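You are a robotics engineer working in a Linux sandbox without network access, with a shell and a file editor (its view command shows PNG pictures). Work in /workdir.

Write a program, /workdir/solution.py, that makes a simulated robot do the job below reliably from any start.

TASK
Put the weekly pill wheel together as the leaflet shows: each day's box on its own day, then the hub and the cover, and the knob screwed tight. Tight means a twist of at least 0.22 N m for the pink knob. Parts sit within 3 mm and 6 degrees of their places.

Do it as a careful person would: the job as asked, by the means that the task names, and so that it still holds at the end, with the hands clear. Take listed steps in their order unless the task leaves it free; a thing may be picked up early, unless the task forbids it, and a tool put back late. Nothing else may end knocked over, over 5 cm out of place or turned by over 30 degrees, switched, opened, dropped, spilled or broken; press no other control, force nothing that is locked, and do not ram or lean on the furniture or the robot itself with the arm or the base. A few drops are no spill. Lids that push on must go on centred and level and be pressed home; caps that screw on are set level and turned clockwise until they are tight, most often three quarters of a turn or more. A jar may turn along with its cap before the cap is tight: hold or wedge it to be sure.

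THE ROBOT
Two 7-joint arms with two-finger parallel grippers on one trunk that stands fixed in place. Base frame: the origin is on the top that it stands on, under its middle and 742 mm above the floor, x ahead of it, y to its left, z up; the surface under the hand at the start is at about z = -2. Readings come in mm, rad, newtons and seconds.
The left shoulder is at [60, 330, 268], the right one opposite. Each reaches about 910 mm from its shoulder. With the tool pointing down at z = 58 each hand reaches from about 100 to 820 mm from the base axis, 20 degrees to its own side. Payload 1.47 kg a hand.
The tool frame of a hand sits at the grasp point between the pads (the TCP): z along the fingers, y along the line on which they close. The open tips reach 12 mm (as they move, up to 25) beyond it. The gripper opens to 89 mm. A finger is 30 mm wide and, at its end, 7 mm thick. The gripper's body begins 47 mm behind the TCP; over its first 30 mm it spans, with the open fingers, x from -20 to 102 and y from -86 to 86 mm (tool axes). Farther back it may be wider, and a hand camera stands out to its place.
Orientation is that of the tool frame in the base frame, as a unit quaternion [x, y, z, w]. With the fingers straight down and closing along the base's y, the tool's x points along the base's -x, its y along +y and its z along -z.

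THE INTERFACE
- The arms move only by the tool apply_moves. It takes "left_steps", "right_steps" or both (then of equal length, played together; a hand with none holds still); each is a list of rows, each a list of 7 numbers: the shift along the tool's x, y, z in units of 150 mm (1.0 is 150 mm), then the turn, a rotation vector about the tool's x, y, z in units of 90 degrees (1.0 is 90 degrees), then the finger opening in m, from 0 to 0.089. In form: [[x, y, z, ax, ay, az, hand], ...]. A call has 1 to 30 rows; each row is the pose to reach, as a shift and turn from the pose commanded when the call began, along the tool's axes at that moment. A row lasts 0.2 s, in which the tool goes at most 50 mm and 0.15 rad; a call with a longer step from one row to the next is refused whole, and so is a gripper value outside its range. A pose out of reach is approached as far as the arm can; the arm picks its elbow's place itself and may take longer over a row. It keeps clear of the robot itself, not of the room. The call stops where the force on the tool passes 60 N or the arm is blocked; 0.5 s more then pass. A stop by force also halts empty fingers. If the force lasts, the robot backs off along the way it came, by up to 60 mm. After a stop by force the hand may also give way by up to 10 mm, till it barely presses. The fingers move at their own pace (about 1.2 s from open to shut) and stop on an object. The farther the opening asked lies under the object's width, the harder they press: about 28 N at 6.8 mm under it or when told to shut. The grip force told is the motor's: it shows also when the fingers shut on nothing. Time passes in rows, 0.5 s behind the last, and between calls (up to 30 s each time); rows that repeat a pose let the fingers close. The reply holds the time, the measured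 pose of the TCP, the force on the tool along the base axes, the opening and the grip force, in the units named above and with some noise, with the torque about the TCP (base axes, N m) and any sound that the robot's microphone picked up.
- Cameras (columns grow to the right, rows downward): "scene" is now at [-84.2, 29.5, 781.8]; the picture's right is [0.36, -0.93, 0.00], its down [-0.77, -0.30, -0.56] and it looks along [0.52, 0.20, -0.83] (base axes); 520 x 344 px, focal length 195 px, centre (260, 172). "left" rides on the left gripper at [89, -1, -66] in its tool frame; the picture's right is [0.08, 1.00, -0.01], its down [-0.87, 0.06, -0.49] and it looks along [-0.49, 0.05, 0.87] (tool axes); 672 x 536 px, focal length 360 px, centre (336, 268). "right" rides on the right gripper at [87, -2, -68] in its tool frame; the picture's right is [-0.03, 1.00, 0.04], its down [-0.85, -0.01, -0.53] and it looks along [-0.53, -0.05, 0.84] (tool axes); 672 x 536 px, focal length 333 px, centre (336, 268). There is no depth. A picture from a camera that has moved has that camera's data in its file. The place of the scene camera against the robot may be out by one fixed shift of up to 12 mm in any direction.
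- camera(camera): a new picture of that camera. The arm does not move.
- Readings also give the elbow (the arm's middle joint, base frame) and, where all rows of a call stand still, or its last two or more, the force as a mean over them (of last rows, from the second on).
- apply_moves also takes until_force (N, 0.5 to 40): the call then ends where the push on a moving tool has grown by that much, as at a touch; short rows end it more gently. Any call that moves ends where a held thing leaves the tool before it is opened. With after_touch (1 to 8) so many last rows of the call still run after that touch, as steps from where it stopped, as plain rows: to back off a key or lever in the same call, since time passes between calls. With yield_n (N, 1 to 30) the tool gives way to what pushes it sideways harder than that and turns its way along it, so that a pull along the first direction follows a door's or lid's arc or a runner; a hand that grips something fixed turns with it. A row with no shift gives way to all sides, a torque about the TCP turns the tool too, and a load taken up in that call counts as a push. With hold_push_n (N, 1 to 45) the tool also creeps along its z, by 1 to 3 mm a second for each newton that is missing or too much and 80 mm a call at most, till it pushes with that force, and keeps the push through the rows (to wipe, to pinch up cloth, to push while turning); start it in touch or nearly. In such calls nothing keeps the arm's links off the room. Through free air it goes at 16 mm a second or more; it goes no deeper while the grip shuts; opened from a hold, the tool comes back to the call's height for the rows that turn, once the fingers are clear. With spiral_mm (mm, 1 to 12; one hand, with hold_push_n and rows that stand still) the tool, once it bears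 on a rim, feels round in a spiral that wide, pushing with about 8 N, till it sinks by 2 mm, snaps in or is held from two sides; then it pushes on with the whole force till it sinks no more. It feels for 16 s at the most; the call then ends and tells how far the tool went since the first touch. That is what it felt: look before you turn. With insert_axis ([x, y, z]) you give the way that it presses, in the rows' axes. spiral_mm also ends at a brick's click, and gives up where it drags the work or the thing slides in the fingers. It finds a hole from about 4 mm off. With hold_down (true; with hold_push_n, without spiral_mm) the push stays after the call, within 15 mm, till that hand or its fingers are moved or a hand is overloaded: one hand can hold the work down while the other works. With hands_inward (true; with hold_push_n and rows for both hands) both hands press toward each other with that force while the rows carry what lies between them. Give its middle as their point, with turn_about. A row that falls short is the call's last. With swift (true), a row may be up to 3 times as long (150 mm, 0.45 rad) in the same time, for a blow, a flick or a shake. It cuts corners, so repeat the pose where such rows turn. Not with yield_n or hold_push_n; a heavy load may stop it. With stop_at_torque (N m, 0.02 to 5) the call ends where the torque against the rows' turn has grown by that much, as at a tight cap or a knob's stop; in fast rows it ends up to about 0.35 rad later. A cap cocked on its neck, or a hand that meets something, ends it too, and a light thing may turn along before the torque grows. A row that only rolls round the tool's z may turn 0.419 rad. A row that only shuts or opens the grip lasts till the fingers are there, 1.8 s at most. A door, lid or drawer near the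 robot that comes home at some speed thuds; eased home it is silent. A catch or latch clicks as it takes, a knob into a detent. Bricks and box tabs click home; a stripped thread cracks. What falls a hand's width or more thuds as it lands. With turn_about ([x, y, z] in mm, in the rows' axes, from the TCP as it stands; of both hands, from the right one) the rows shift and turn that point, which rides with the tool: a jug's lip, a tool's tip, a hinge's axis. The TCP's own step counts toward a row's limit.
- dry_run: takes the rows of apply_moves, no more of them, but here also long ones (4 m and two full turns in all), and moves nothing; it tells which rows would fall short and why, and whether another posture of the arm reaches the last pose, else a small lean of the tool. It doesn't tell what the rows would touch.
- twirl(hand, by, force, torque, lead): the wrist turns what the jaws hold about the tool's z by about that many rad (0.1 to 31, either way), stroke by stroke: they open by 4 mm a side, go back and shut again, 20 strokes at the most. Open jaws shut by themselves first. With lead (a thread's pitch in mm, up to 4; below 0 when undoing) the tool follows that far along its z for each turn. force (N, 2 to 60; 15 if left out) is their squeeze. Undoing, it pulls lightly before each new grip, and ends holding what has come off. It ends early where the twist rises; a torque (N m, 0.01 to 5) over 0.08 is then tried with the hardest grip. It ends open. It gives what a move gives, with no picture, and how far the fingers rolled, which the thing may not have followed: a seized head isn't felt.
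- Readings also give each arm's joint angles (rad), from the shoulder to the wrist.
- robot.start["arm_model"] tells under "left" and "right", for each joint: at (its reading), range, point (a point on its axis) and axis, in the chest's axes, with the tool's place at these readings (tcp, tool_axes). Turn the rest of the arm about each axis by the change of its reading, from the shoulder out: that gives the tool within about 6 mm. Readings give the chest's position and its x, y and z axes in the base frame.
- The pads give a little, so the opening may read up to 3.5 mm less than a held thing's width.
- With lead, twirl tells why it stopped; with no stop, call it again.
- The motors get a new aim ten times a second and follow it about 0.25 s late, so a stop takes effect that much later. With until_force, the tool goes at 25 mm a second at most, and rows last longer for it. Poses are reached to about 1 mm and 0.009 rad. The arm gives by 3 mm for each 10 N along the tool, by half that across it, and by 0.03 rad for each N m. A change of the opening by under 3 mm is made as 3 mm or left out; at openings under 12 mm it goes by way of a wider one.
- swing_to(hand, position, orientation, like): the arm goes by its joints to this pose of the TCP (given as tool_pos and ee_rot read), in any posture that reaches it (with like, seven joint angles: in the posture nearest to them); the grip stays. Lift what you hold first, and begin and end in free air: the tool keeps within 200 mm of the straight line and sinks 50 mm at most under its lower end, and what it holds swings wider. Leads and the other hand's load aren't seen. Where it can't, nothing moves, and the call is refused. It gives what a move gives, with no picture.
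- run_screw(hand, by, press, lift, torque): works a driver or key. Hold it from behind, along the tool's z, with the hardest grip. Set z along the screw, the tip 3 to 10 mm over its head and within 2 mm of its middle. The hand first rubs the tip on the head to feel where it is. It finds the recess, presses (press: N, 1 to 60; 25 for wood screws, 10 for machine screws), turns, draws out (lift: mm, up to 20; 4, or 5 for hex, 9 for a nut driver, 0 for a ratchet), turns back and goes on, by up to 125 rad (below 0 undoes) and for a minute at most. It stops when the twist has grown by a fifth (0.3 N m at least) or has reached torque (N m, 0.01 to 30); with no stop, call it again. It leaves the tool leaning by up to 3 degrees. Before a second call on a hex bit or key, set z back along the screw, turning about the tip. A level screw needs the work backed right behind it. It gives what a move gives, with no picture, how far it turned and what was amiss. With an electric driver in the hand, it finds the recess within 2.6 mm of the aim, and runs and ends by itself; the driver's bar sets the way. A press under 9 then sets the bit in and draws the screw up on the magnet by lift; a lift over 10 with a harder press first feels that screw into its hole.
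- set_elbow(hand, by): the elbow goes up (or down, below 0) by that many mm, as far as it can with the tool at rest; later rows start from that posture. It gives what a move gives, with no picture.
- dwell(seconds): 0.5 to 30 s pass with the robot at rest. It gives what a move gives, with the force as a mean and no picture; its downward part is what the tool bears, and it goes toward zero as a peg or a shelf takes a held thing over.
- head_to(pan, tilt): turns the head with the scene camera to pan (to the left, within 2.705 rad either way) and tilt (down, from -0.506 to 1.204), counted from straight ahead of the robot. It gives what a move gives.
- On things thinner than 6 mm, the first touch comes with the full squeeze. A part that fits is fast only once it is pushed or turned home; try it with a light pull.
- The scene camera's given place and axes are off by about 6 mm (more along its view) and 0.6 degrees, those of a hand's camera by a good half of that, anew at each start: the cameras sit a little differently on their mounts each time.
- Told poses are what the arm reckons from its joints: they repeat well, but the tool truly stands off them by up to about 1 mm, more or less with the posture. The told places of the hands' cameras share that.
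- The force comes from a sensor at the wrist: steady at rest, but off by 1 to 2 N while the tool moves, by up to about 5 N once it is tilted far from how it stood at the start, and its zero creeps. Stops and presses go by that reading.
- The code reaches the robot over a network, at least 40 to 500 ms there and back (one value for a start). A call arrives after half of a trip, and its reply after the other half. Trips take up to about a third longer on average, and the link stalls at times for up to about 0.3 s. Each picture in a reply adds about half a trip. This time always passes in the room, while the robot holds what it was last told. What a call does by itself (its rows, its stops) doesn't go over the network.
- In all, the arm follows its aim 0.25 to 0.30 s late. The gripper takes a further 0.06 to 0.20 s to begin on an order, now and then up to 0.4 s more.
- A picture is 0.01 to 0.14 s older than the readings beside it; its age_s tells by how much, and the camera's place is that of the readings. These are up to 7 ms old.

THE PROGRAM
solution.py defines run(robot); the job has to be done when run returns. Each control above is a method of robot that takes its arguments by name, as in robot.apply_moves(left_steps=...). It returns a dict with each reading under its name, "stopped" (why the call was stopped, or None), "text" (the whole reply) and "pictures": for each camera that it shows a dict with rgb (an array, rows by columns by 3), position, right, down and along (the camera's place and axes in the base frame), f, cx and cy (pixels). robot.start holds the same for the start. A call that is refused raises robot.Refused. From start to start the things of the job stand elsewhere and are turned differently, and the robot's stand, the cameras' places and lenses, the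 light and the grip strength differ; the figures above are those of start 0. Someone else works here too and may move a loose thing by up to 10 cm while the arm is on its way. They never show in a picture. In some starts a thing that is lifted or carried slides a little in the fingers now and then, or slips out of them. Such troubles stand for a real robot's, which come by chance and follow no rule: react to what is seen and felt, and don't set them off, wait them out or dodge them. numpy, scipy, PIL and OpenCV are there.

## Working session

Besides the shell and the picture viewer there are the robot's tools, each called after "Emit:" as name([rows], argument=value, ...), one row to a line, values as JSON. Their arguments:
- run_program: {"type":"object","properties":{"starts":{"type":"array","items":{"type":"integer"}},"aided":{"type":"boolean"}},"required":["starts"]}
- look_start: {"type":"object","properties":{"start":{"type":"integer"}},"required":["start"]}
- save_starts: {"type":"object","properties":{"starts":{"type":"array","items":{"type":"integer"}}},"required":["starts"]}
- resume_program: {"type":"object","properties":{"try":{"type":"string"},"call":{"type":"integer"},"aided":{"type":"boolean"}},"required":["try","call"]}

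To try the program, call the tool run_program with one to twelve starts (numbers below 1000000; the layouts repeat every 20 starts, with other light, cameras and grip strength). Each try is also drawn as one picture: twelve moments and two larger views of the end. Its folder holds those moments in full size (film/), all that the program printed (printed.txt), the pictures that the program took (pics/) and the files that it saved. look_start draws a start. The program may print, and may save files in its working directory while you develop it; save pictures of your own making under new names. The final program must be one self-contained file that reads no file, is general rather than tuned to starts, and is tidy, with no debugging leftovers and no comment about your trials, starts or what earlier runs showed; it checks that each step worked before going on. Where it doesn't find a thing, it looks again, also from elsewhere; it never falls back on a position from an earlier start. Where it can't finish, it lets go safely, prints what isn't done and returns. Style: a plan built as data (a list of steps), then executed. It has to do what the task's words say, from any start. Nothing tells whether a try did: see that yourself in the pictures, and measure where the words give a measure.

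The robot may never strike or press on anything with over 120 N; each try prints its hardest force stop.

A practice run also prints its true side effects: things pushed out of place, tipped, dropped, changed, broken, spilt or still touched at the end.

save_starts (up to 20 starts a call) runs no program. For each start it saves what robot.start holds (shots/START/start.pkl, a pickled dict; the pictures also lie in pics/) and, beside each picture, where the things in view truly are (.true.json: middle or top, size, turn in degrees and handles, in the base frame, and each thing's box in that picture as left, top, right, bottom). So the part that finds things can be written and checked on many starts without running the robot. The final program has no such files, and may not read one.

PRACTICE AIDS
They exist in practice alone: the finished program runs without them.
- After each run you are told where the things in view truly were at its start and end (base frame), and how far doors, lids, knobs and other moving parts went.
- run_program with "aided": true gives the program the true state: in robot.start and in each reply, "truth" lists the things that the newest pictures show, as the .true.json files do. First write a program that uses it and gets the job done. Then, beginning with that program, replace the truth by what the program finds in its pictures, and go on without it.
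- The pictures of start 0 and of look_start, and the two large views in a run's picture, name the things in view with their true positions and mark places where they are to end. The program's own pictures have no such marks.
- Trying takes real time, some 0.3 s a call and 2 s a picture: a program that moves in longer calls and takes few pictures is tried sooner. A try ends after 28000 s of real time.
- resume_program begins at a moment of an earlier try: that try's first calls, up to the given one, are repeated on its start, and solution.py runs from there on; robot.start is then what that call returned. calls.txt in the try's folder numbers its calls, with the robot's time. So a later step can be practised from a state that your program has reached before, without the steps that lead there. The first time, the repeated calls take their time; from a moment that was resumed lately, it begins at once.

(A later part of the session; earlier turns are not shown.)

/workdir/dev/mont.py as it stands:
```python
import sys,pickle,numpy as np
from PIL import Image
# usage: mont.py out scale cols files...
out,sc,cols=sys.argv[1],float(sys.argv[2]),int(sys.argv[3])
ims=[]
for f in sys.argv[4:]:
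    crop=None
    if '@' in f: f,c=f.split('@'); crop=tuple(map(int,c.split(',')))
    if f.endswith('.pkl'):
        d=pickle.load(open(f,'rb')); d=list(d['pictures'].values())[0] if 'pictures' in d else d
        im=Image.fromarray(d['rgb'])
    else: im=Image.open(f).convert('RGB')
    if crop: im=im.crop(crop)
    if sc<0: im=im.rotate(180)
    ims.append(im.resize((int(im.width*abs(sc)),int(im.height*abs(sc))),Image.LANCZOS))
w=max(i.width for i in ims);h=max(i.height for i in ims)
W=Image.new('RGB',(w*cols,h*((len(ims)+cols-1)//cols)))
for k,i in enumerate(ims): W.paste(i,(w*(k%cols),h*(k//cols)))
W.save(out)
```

```bash
cd /workdir; ls runs/014_start36/pics | head -120 | tr '\n' ' '; python - <<'E'
import json
d=json.load(open('runs/014_start36/shots.json'))
print([(k,v['tag']) for k,v in d.items()])
k=list(d)[0]
for x in d[k]['truth']: print(x)
E
cat runs/014_start36/pics/000_left.json
```

```text
000_left.json 000_left.png 000_right.json 000_right.png 000_scene.json 000_scene.png 005_right.json 005_right.png 007_left.json 007_left.png 011_left.json 011_left.png 014_left.json 014_left.png 016_left.json 016_left.png 020_left.json 020_left.png 030_left.json 030_left.png 036_left.json 036_left.png 040_left.json 040_left.png 042_left.json 042_left.png 045_left.json 045_left.png 053_left.json 053_left.png 060_left.json 060_left.png 064_left.json 064_left.png 073_left.json 073_left.png 079_left.json 079_left.png 083_left.json 083_left.png 092_left.json 092_left.png 098_left.json 098_left.png 102_left.json 102_left.png 110_left.json 110_left.png 117_left.json 117_left.png 121_left.json 121_left.png 130_left.json 130_left.png 137_left.json 137_left.png 141_left.json 141_left.png 149_left.json 149_left.png 154_left.json 154_left.png 158_right.json 158_right.png 160_right.json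 160_right.png 163_right.json 163_right.png 166_right.json 166_right.png 174_right.json 174_right.png 179_right.json 179_right.png 183_right.json 183_right.png 190_right.json 190_right.png 196_right.json 196_right.png 199_right.json 199_right.png 207_right.json 207_right.png 210_right.json 210_right.png [('4', 'survey'), ('6', 'survey'), ('9', 'calib'), ('11', 'calib'), ('13', 'calib'), ('16', 'pre green day box'), ('24', 'held green day box'), ('29', 'placed green day box'), ('32', 'pre yellow day box'), ('34', 'pre yellow day box'), ('36', 'pre yellow day box'), ('43', 'held yellow day box'), ('49', 'placed yellow day box'), ('52', 'pre orange day box'), ('59', 'held orange day box'), ('64', 'placed orange day box'), ('67', 'pre red day box'), ('74', 'held red day box'), ('79', 'placed red day box'), ('82', 'pre purple day box'), ('89', 'held purple day box'), ('95', 'placed purple day box'), ('98', 'pre blue day box'), ('106', 'held blue day box'), ('112', 'placed blue day box'), ('115', 'pre teal day box'), ('122', 'held teal day box'), ('127', 'placed teal day box'), ('130', 'calib'), ('132', 'calib'), ('134', 'calib'), ('137', 'pre gray hub'), ('144', 'held gray hub'), ('149', 'placed gray hub'), ('152', 'pre clear cover'), ('159', 'held clear cover'), ('164', 'placed clear cover'), ('167', 'pre pink knob'), ('174', 'held pink knob'), ('177', 'knob on')]
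{'name': 'pill wheel dish', 'centre': [303.0, 67.0, 20.0], 'size': [145.0, 145.0, 56.0], 'yaw': -134.0, 'tilt': 0, 'foot_top_z': [-8.0, 47.0]}
{'name': 'red day box', 'centre': [464.0, 233.0, 8.0], 'size': [57.0, 43.0, 25.0], 'yaw': -147.0, 'tilt': 0, 'foot_top_z': [-5.0, 21.0]}
{'name': 'orange day box', 'centre': [291.0, 219.0, 8.0], 'size': [57.0, 43.0, 25.0], 'yaw': 87.0, 'tilt': 0, 'foot_top_z': [-5.0, 21.0]}
{'name': 'yellow day box', 'centre': [360.0, 342.0, 8.0], 'size': [57.0, 43.0, 25.0], 'yaw': 122.0, 'tilt': 0, 'foot_top_z': [-5.0, 21.0]}
{'name': 'green day box', 'centre': [309.0, 308.0, 8.0], 'size': [57.0, 43.0, 25.0], 'yaw': -106.0, 'tilt': 0, 'foot_top_z': [-5.0, 21.0]}
{'name': 'teal day box', 'centre': [434.0, 350.0, 8.0], 'size': [57.0, 43.0, 25.0], 'yaw': 84.0, 'tilt': 0, 'foot_top_z': [-5.0, 21.0]}
{'name': 'blue day box', 'centre': [360.0, 237.0, 8.0], 'size': [57.0, 43.0, 25.0], 'yaw': -176.0, 'tilt': 0, 'foot_top_z': [-5.0, 21.0]}
{'name': 'purple day box', 'centre': [357.0, 410.0, 8.0], 'size': [57.0, 43.0, 25.0], 'yaw': -105.0, 'tilt': 0, 'foot_top_z': [-5.0, 21.0]}
{'name': 'gray hub', 'centre': [294.0, -309.0, 9.0], 'size': [24.0, 24.0, 26.0], 'yaw': 124.0, 'tilt': 0, 'foot_top_z': [-4.0, 22.0]}
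{'name': 'clear cover', 'centre': [337.0, -180.0, 6.0], 'size': [145.0, 145.0, 20.0], 'yaw': 4.0, 'tilt': 0, 'foot_top_z': [-4.0, 16.0]}
{'name': 'pink knob', 'centre': [389.0, -323.0, 5.0], 'size': [30.0, 30.0, 20.0], 'yaw': 134.0, 'tilt': 0, 'foot_top_z': [-4.0, 15.0]}
{'name': 'cover tray', 'centre': [341.0, -209.0, -3.0], 'size': [289.0, 194.0, 11.0], 'yaw': -86.0, 'tilt': 0, 'foot_top_z': [-8.0, 3.0]}
{'name': 'day box tray', 'centre': [370.0, 328.0, -3.0], 'size': [299.0, 241.0, 10.0], 'yaw': -89.0, 'tilt': 0, 'foot_top_z': [-8.0, 2.0]}
{'name': 'pill wheel leaflet', 'centre': [623.0, 59.0, 124.0], 'size': [420.0, 193.0, 265.0], 'yaw': -87.0, 'tilt': 0, 'foot_top_z': [-8.0, 257.0]}
{'name': 'blue pajama top', 'centre': [324.0, 601.0, 21.0], 'corners': [[228.0, 550.0, -7.0], [380.0, 507.0, 1.0], [423.0, 616.0, 52.0], [245.0, 703.0, -7.0]], 'top_z': 92.0, 'own_corners': [[348.0, 612.0, 4.0], [325.0, 620.0, -7.0], [258.0, 685.0, -7.0], [357.0, 503.0, 7.0]], 'lies_open': 0.22, 'neck': [274.0, 580.0, -7.0]}
{"position": [412.2, 348.0, 396.0], "right": [0.0701, 0.9973, 0.0257], "down": [0.8219, -0.0724, 0.565], "along": [0.5653, -0.0185, -0.8247], "f": 343.1, "cx": 336.0, "cy": 268.0, "age_s": 0.112}
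```

View /workdir/start0/pics/000_scene.png

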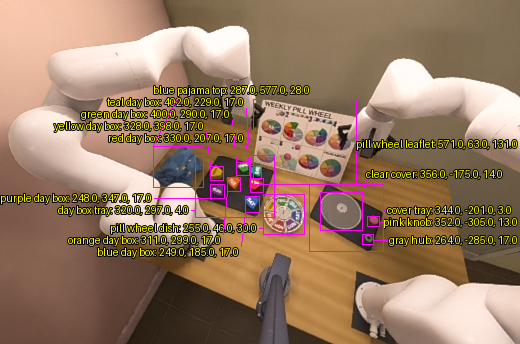

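```bash
cd /workdir; P=runs/014_start36/pics; python dev/mont.py /tmp/a.png 1 2 $P/005_right.png $P/007_left.png $P/014_left.png $P/020_left.png; python dev/mont.py /tmp/b.png 1 2 $P/073_left.png $P/079_left.png $P/149_left.png $P/154_left.png;  python dev/mont.py /tmp/c.png 1 3 $P/166_right.png $P/174_right.png $P/183_right.png $P/190_right.png $P/199_right.png $P/207_right.png
```

```text
(no output)
```

View /tmp/a.png

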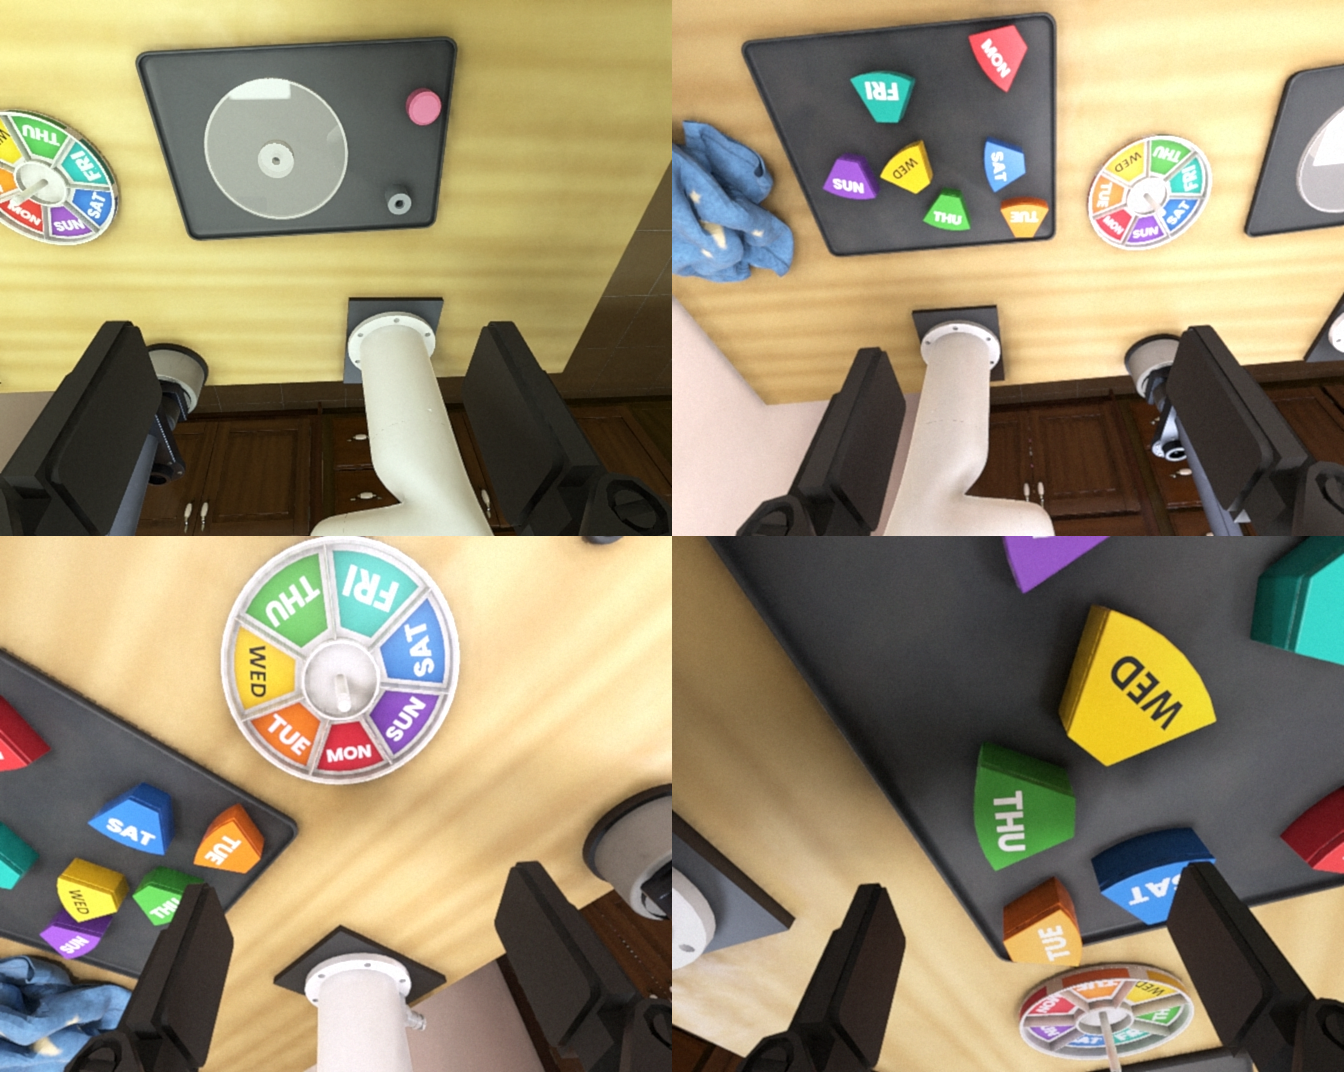

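View /tmp/b.png

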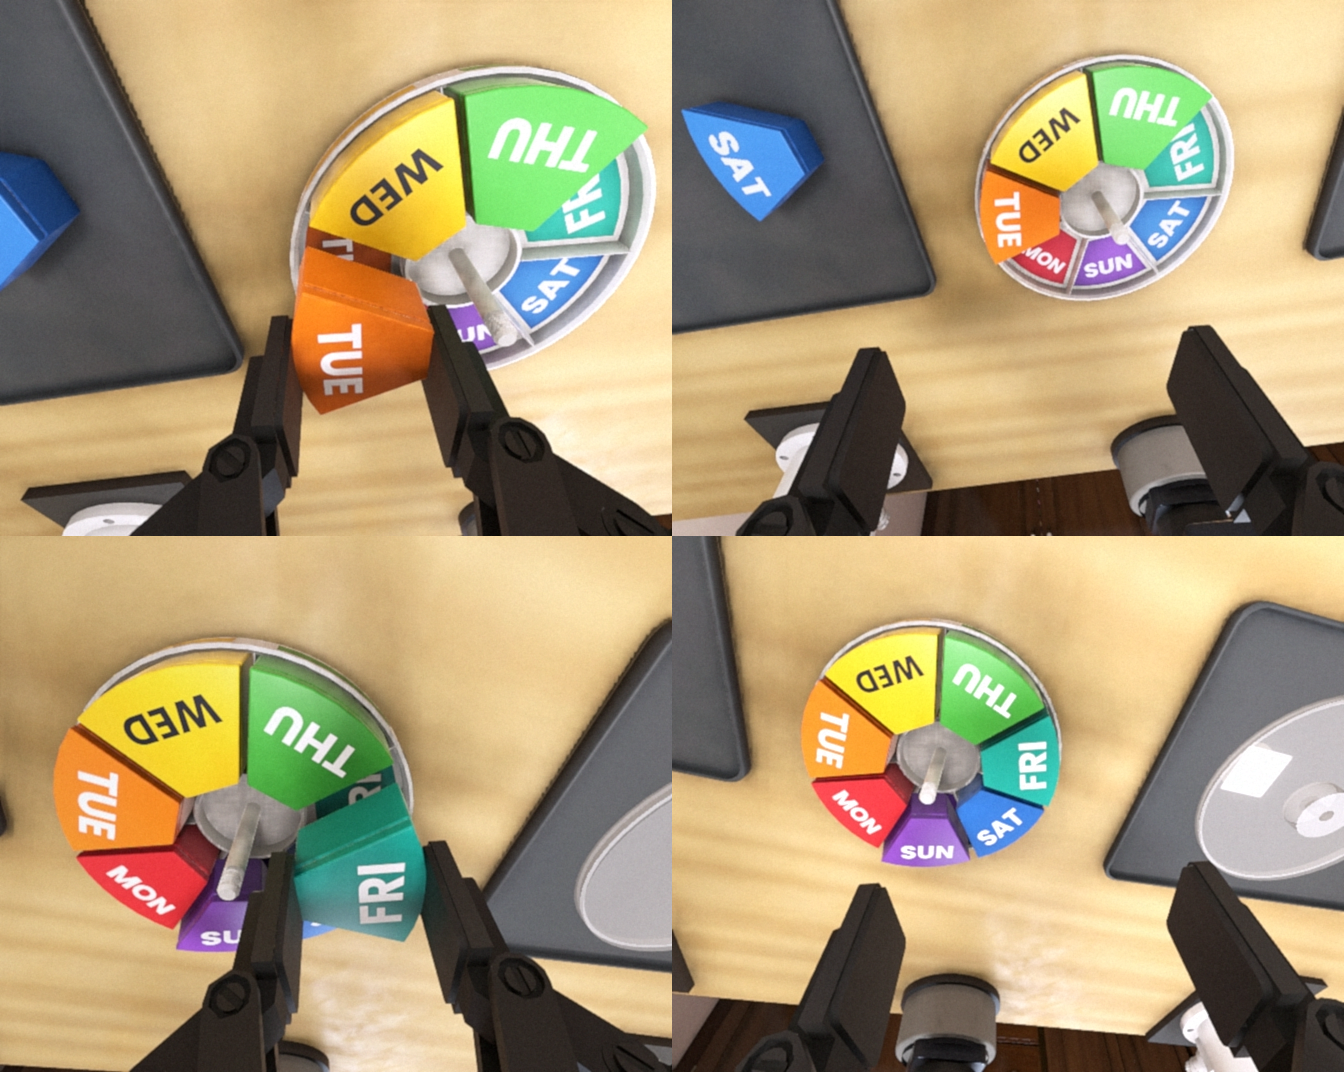

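View /tmp/c.png

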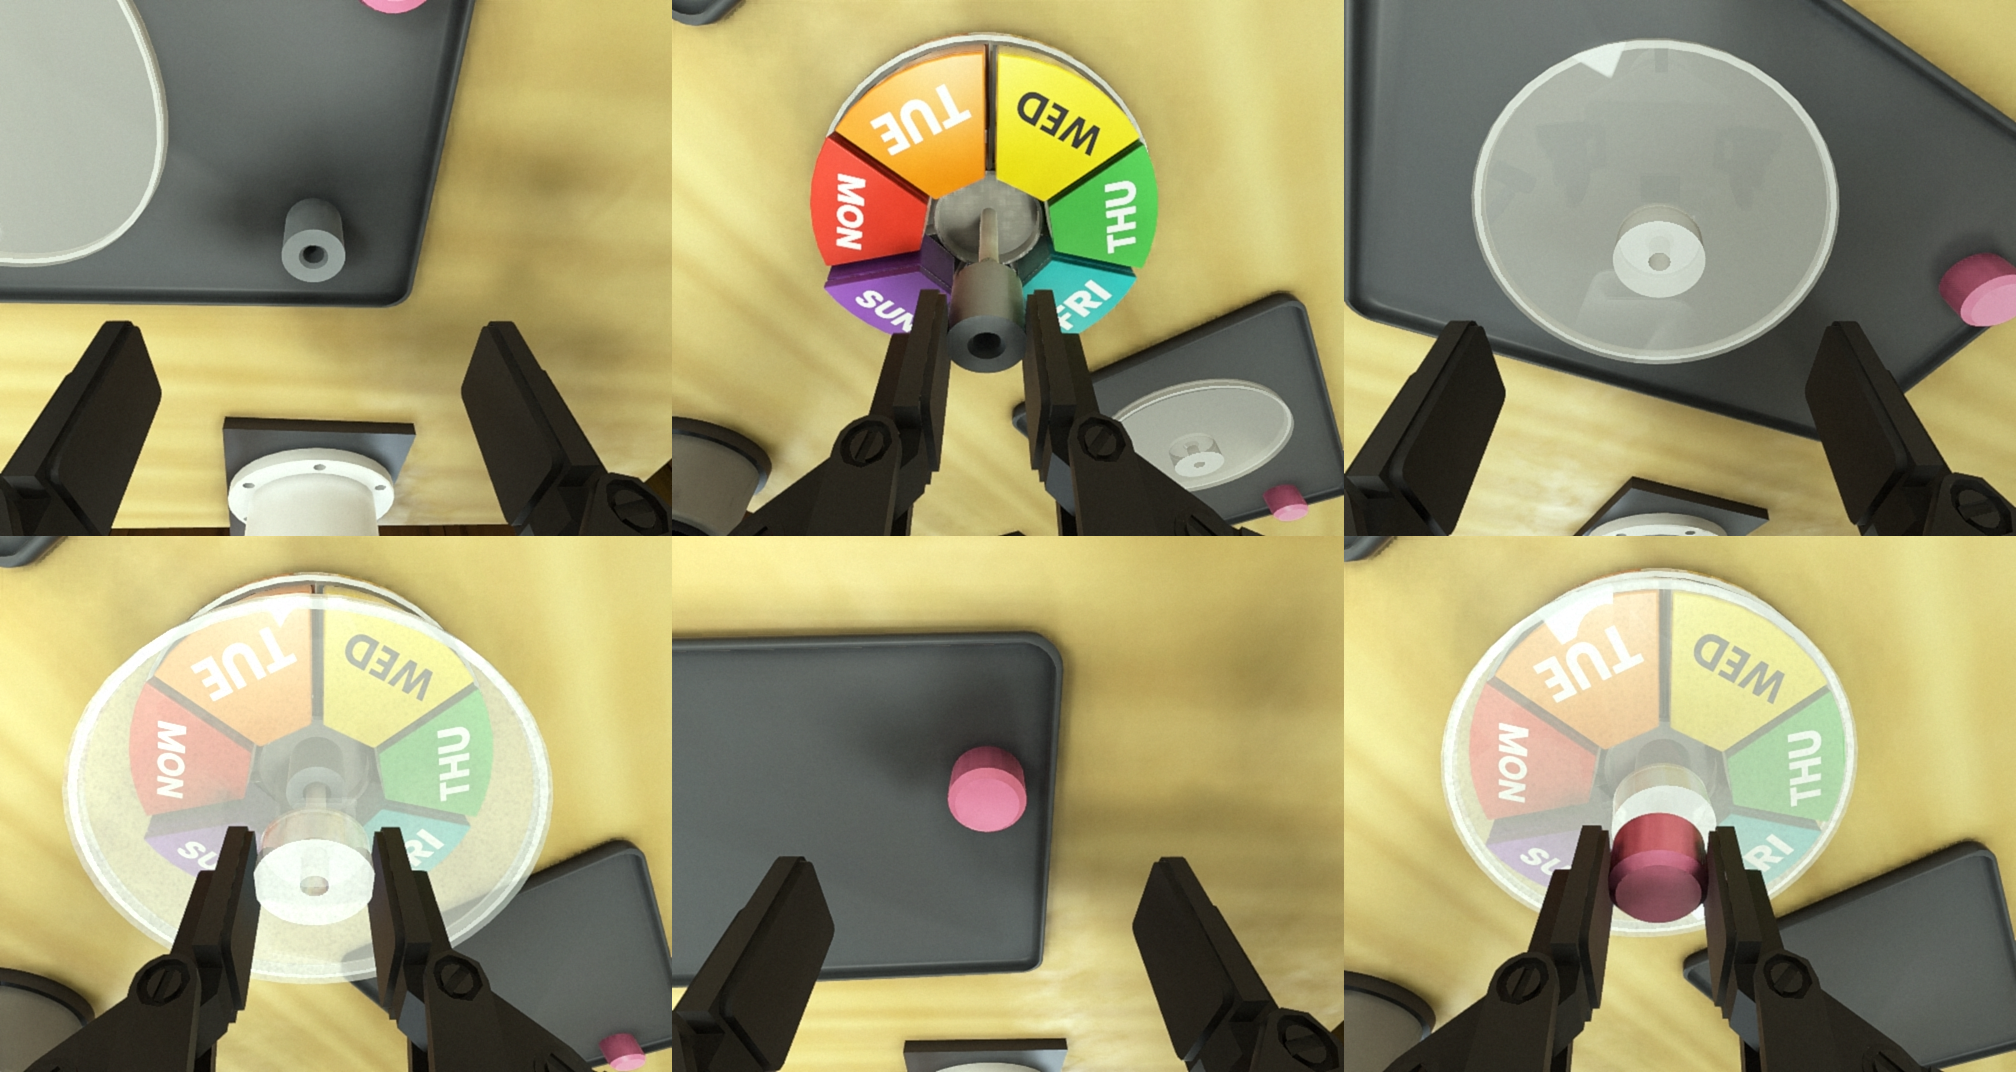

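Emit:
save_starts(starts=[36])

```text
shots/36: start.pkl, pics/000_scene.true.json, pics/000_right.true.json, pics/000_left.true.json
```

```bash
cd /workdir; ls shots/3 shots/3/pics; python - <<'E'
import json,glob,numpy as np
for s in range(20):
    T={}
    for f in glob.glob(f'shots/{s}/pics/*.true.json'):
        d=json.load(open(f)); d=d if isinstance(d,list) else d.get('things',d)
        for x in d: T[x['name']]=x
    l=T['pill wheel leaflet'];d=T['pill wheel dish']
    k=T.get('pink knob');h=T.get('gray hub')
    print(s,l['centre'][:2],l['size'],l['yaw'],'dish',d['centre'][:2],d['size'][0],d['foot_top_z'][0],'knob d',k and round(np.hypot(k['centre'][0]-60,k['centre'][1]+330)),k and k['foot_top_z'][0],'hub d',h and round(np.hypot(h['centre'][0]-60,h['centre'][1]+330)))
E
python dev/mont.py /tmp/a.png 1.5 4 $(for s in 1 2 3 5 7 8 11 13 14 17 18 19; do echo shots/$s/pics/000_scene.png@120,50,440,300; done)
```

```text
shots/3:
pics
start.pkl

shots/3/pics:
000_left.json
000_left.png
000_left.true.json
000_right.json
000_right.png
000_right.true.json
000_scene.json
000_scene.png
000_scene.true.json
0 [571.0, 63.0] [420.0, 193.0, 265.0] -87.0 dish [255.0, 46.0] 168.0 -2.0 knob d 293 2.0 hub d 209
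1 [585.0, -8.0] [420.0, 193.0, 265.0] -84.0 dish [348.0, 60.0] 160.0 -7.0 knob d 279 -3.0 hub d 203
2 [599.0, 53.0] [420.0, 193.0, 265.0] -91.0 dish [384.0, 11.0] 163.0 -6.0 knob d 326 -1.0 hub d 198
3 [570.0, 79.0] [420.0, 193.0, 265.0] -95.0 dish [266.0, 89.0] 144.0 -9.0 knob d 256 -5.0 hub d 186
4 [547.0, 18.0] [420.0, 193.0, 265.0] -96.0 dish [265.0, 75.0] 167.0 -5.0 knob d 247 0.0 hub d 135
5 [612.0, 110.0] [420.0, 193.0, 265.0] -81.0 dish [312.0, 27.0] 156.0 -3.0 knob d 393 1.0 hub d 280
6 [541.0, -19.0] [420.0, 193.0, 265.0] -95.0 dish [261.0, -19.0] 159.0 -5.0 knob d 248 -1.0 hub d 153
7 [602.0, 89.0] [420.0, 193.0, 265.0] -82.0 dish [399.0, 81.0] 160.0 -10.0 knob d 365 -6.0 hub d 251
8 [616.0, 120.0] [420.0, 193.0, 265.0] -84.0 dish [307.0, 131.0] 150.0 -10.0 knob d 385 -5.0 hub d 285
9 [586.0, 139.0] [420.0, 193.0, 265.0] -88.0 dish [382.0, 19.0] 157.0 -5.0 knob d 372 -1.0 hub d 307
10 [567.0, 75.0] [420.0, 193.0, 265.0] -89.0 dish [268.0, 52.0] 154.0 -2.0 knob d 359 2.0 hub d 244
11 [541.0, 89.0] [420.0, 193.0, 265.0] -95.0 dish [283.0, 105.0] 162.0 -9.0 knob d 303 -5.0 hub d 205
12 [607.0, -26.0] [420.0, 193.0, 265.0] -92.0 dish [410.0, 34.0] 150.0 -2.0 knob d 301 3.0 hub d 237
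13 [544.0, -106.0] [420.0, 193.0, 265.0] -97.0 dish [261.0, -96.0] 152.0 -6.0 knob d 268 -2.0 hub d 198
14 [581.0, 83.0] [420.0, 193.0, 265.0] -85.0 dish [348.0, 51.0] 153.0 -7.0 knob d 334 -3.0 hub d 269
15 [591.0, 66.0] [420.0, 193.0, 265.0] -87.0 dish [342.0, 57.0] 163.0 -4.0 knob d 343 1.0 hub d 275
16 [623.0, 58.0] [420.0, 193.0, 265.0] -87.0 dish [303.0, 67.0] 145.0 -8.0 knob d 329 -4.0 hub d 235
17 [589.0, 27.0] [420.0, 193.0, 265.0] -84.0 dish [363.0, 36.0] 156.0 0.0 knob d 329 3.0 hub d 251
18 [595.0, 123.0] [420.0, 193.0, 265.0] -86.0 dish [344.0, 107.0] 155.0 -9.0 knob d 377 -5.0 hub d 293
19 [541.0, 4.0] [420.0, 193.0, 265.0] -80.0 dish [232.0, -20.0] 156.0 -3.0 knob d 307 2.0 hub d 218
```

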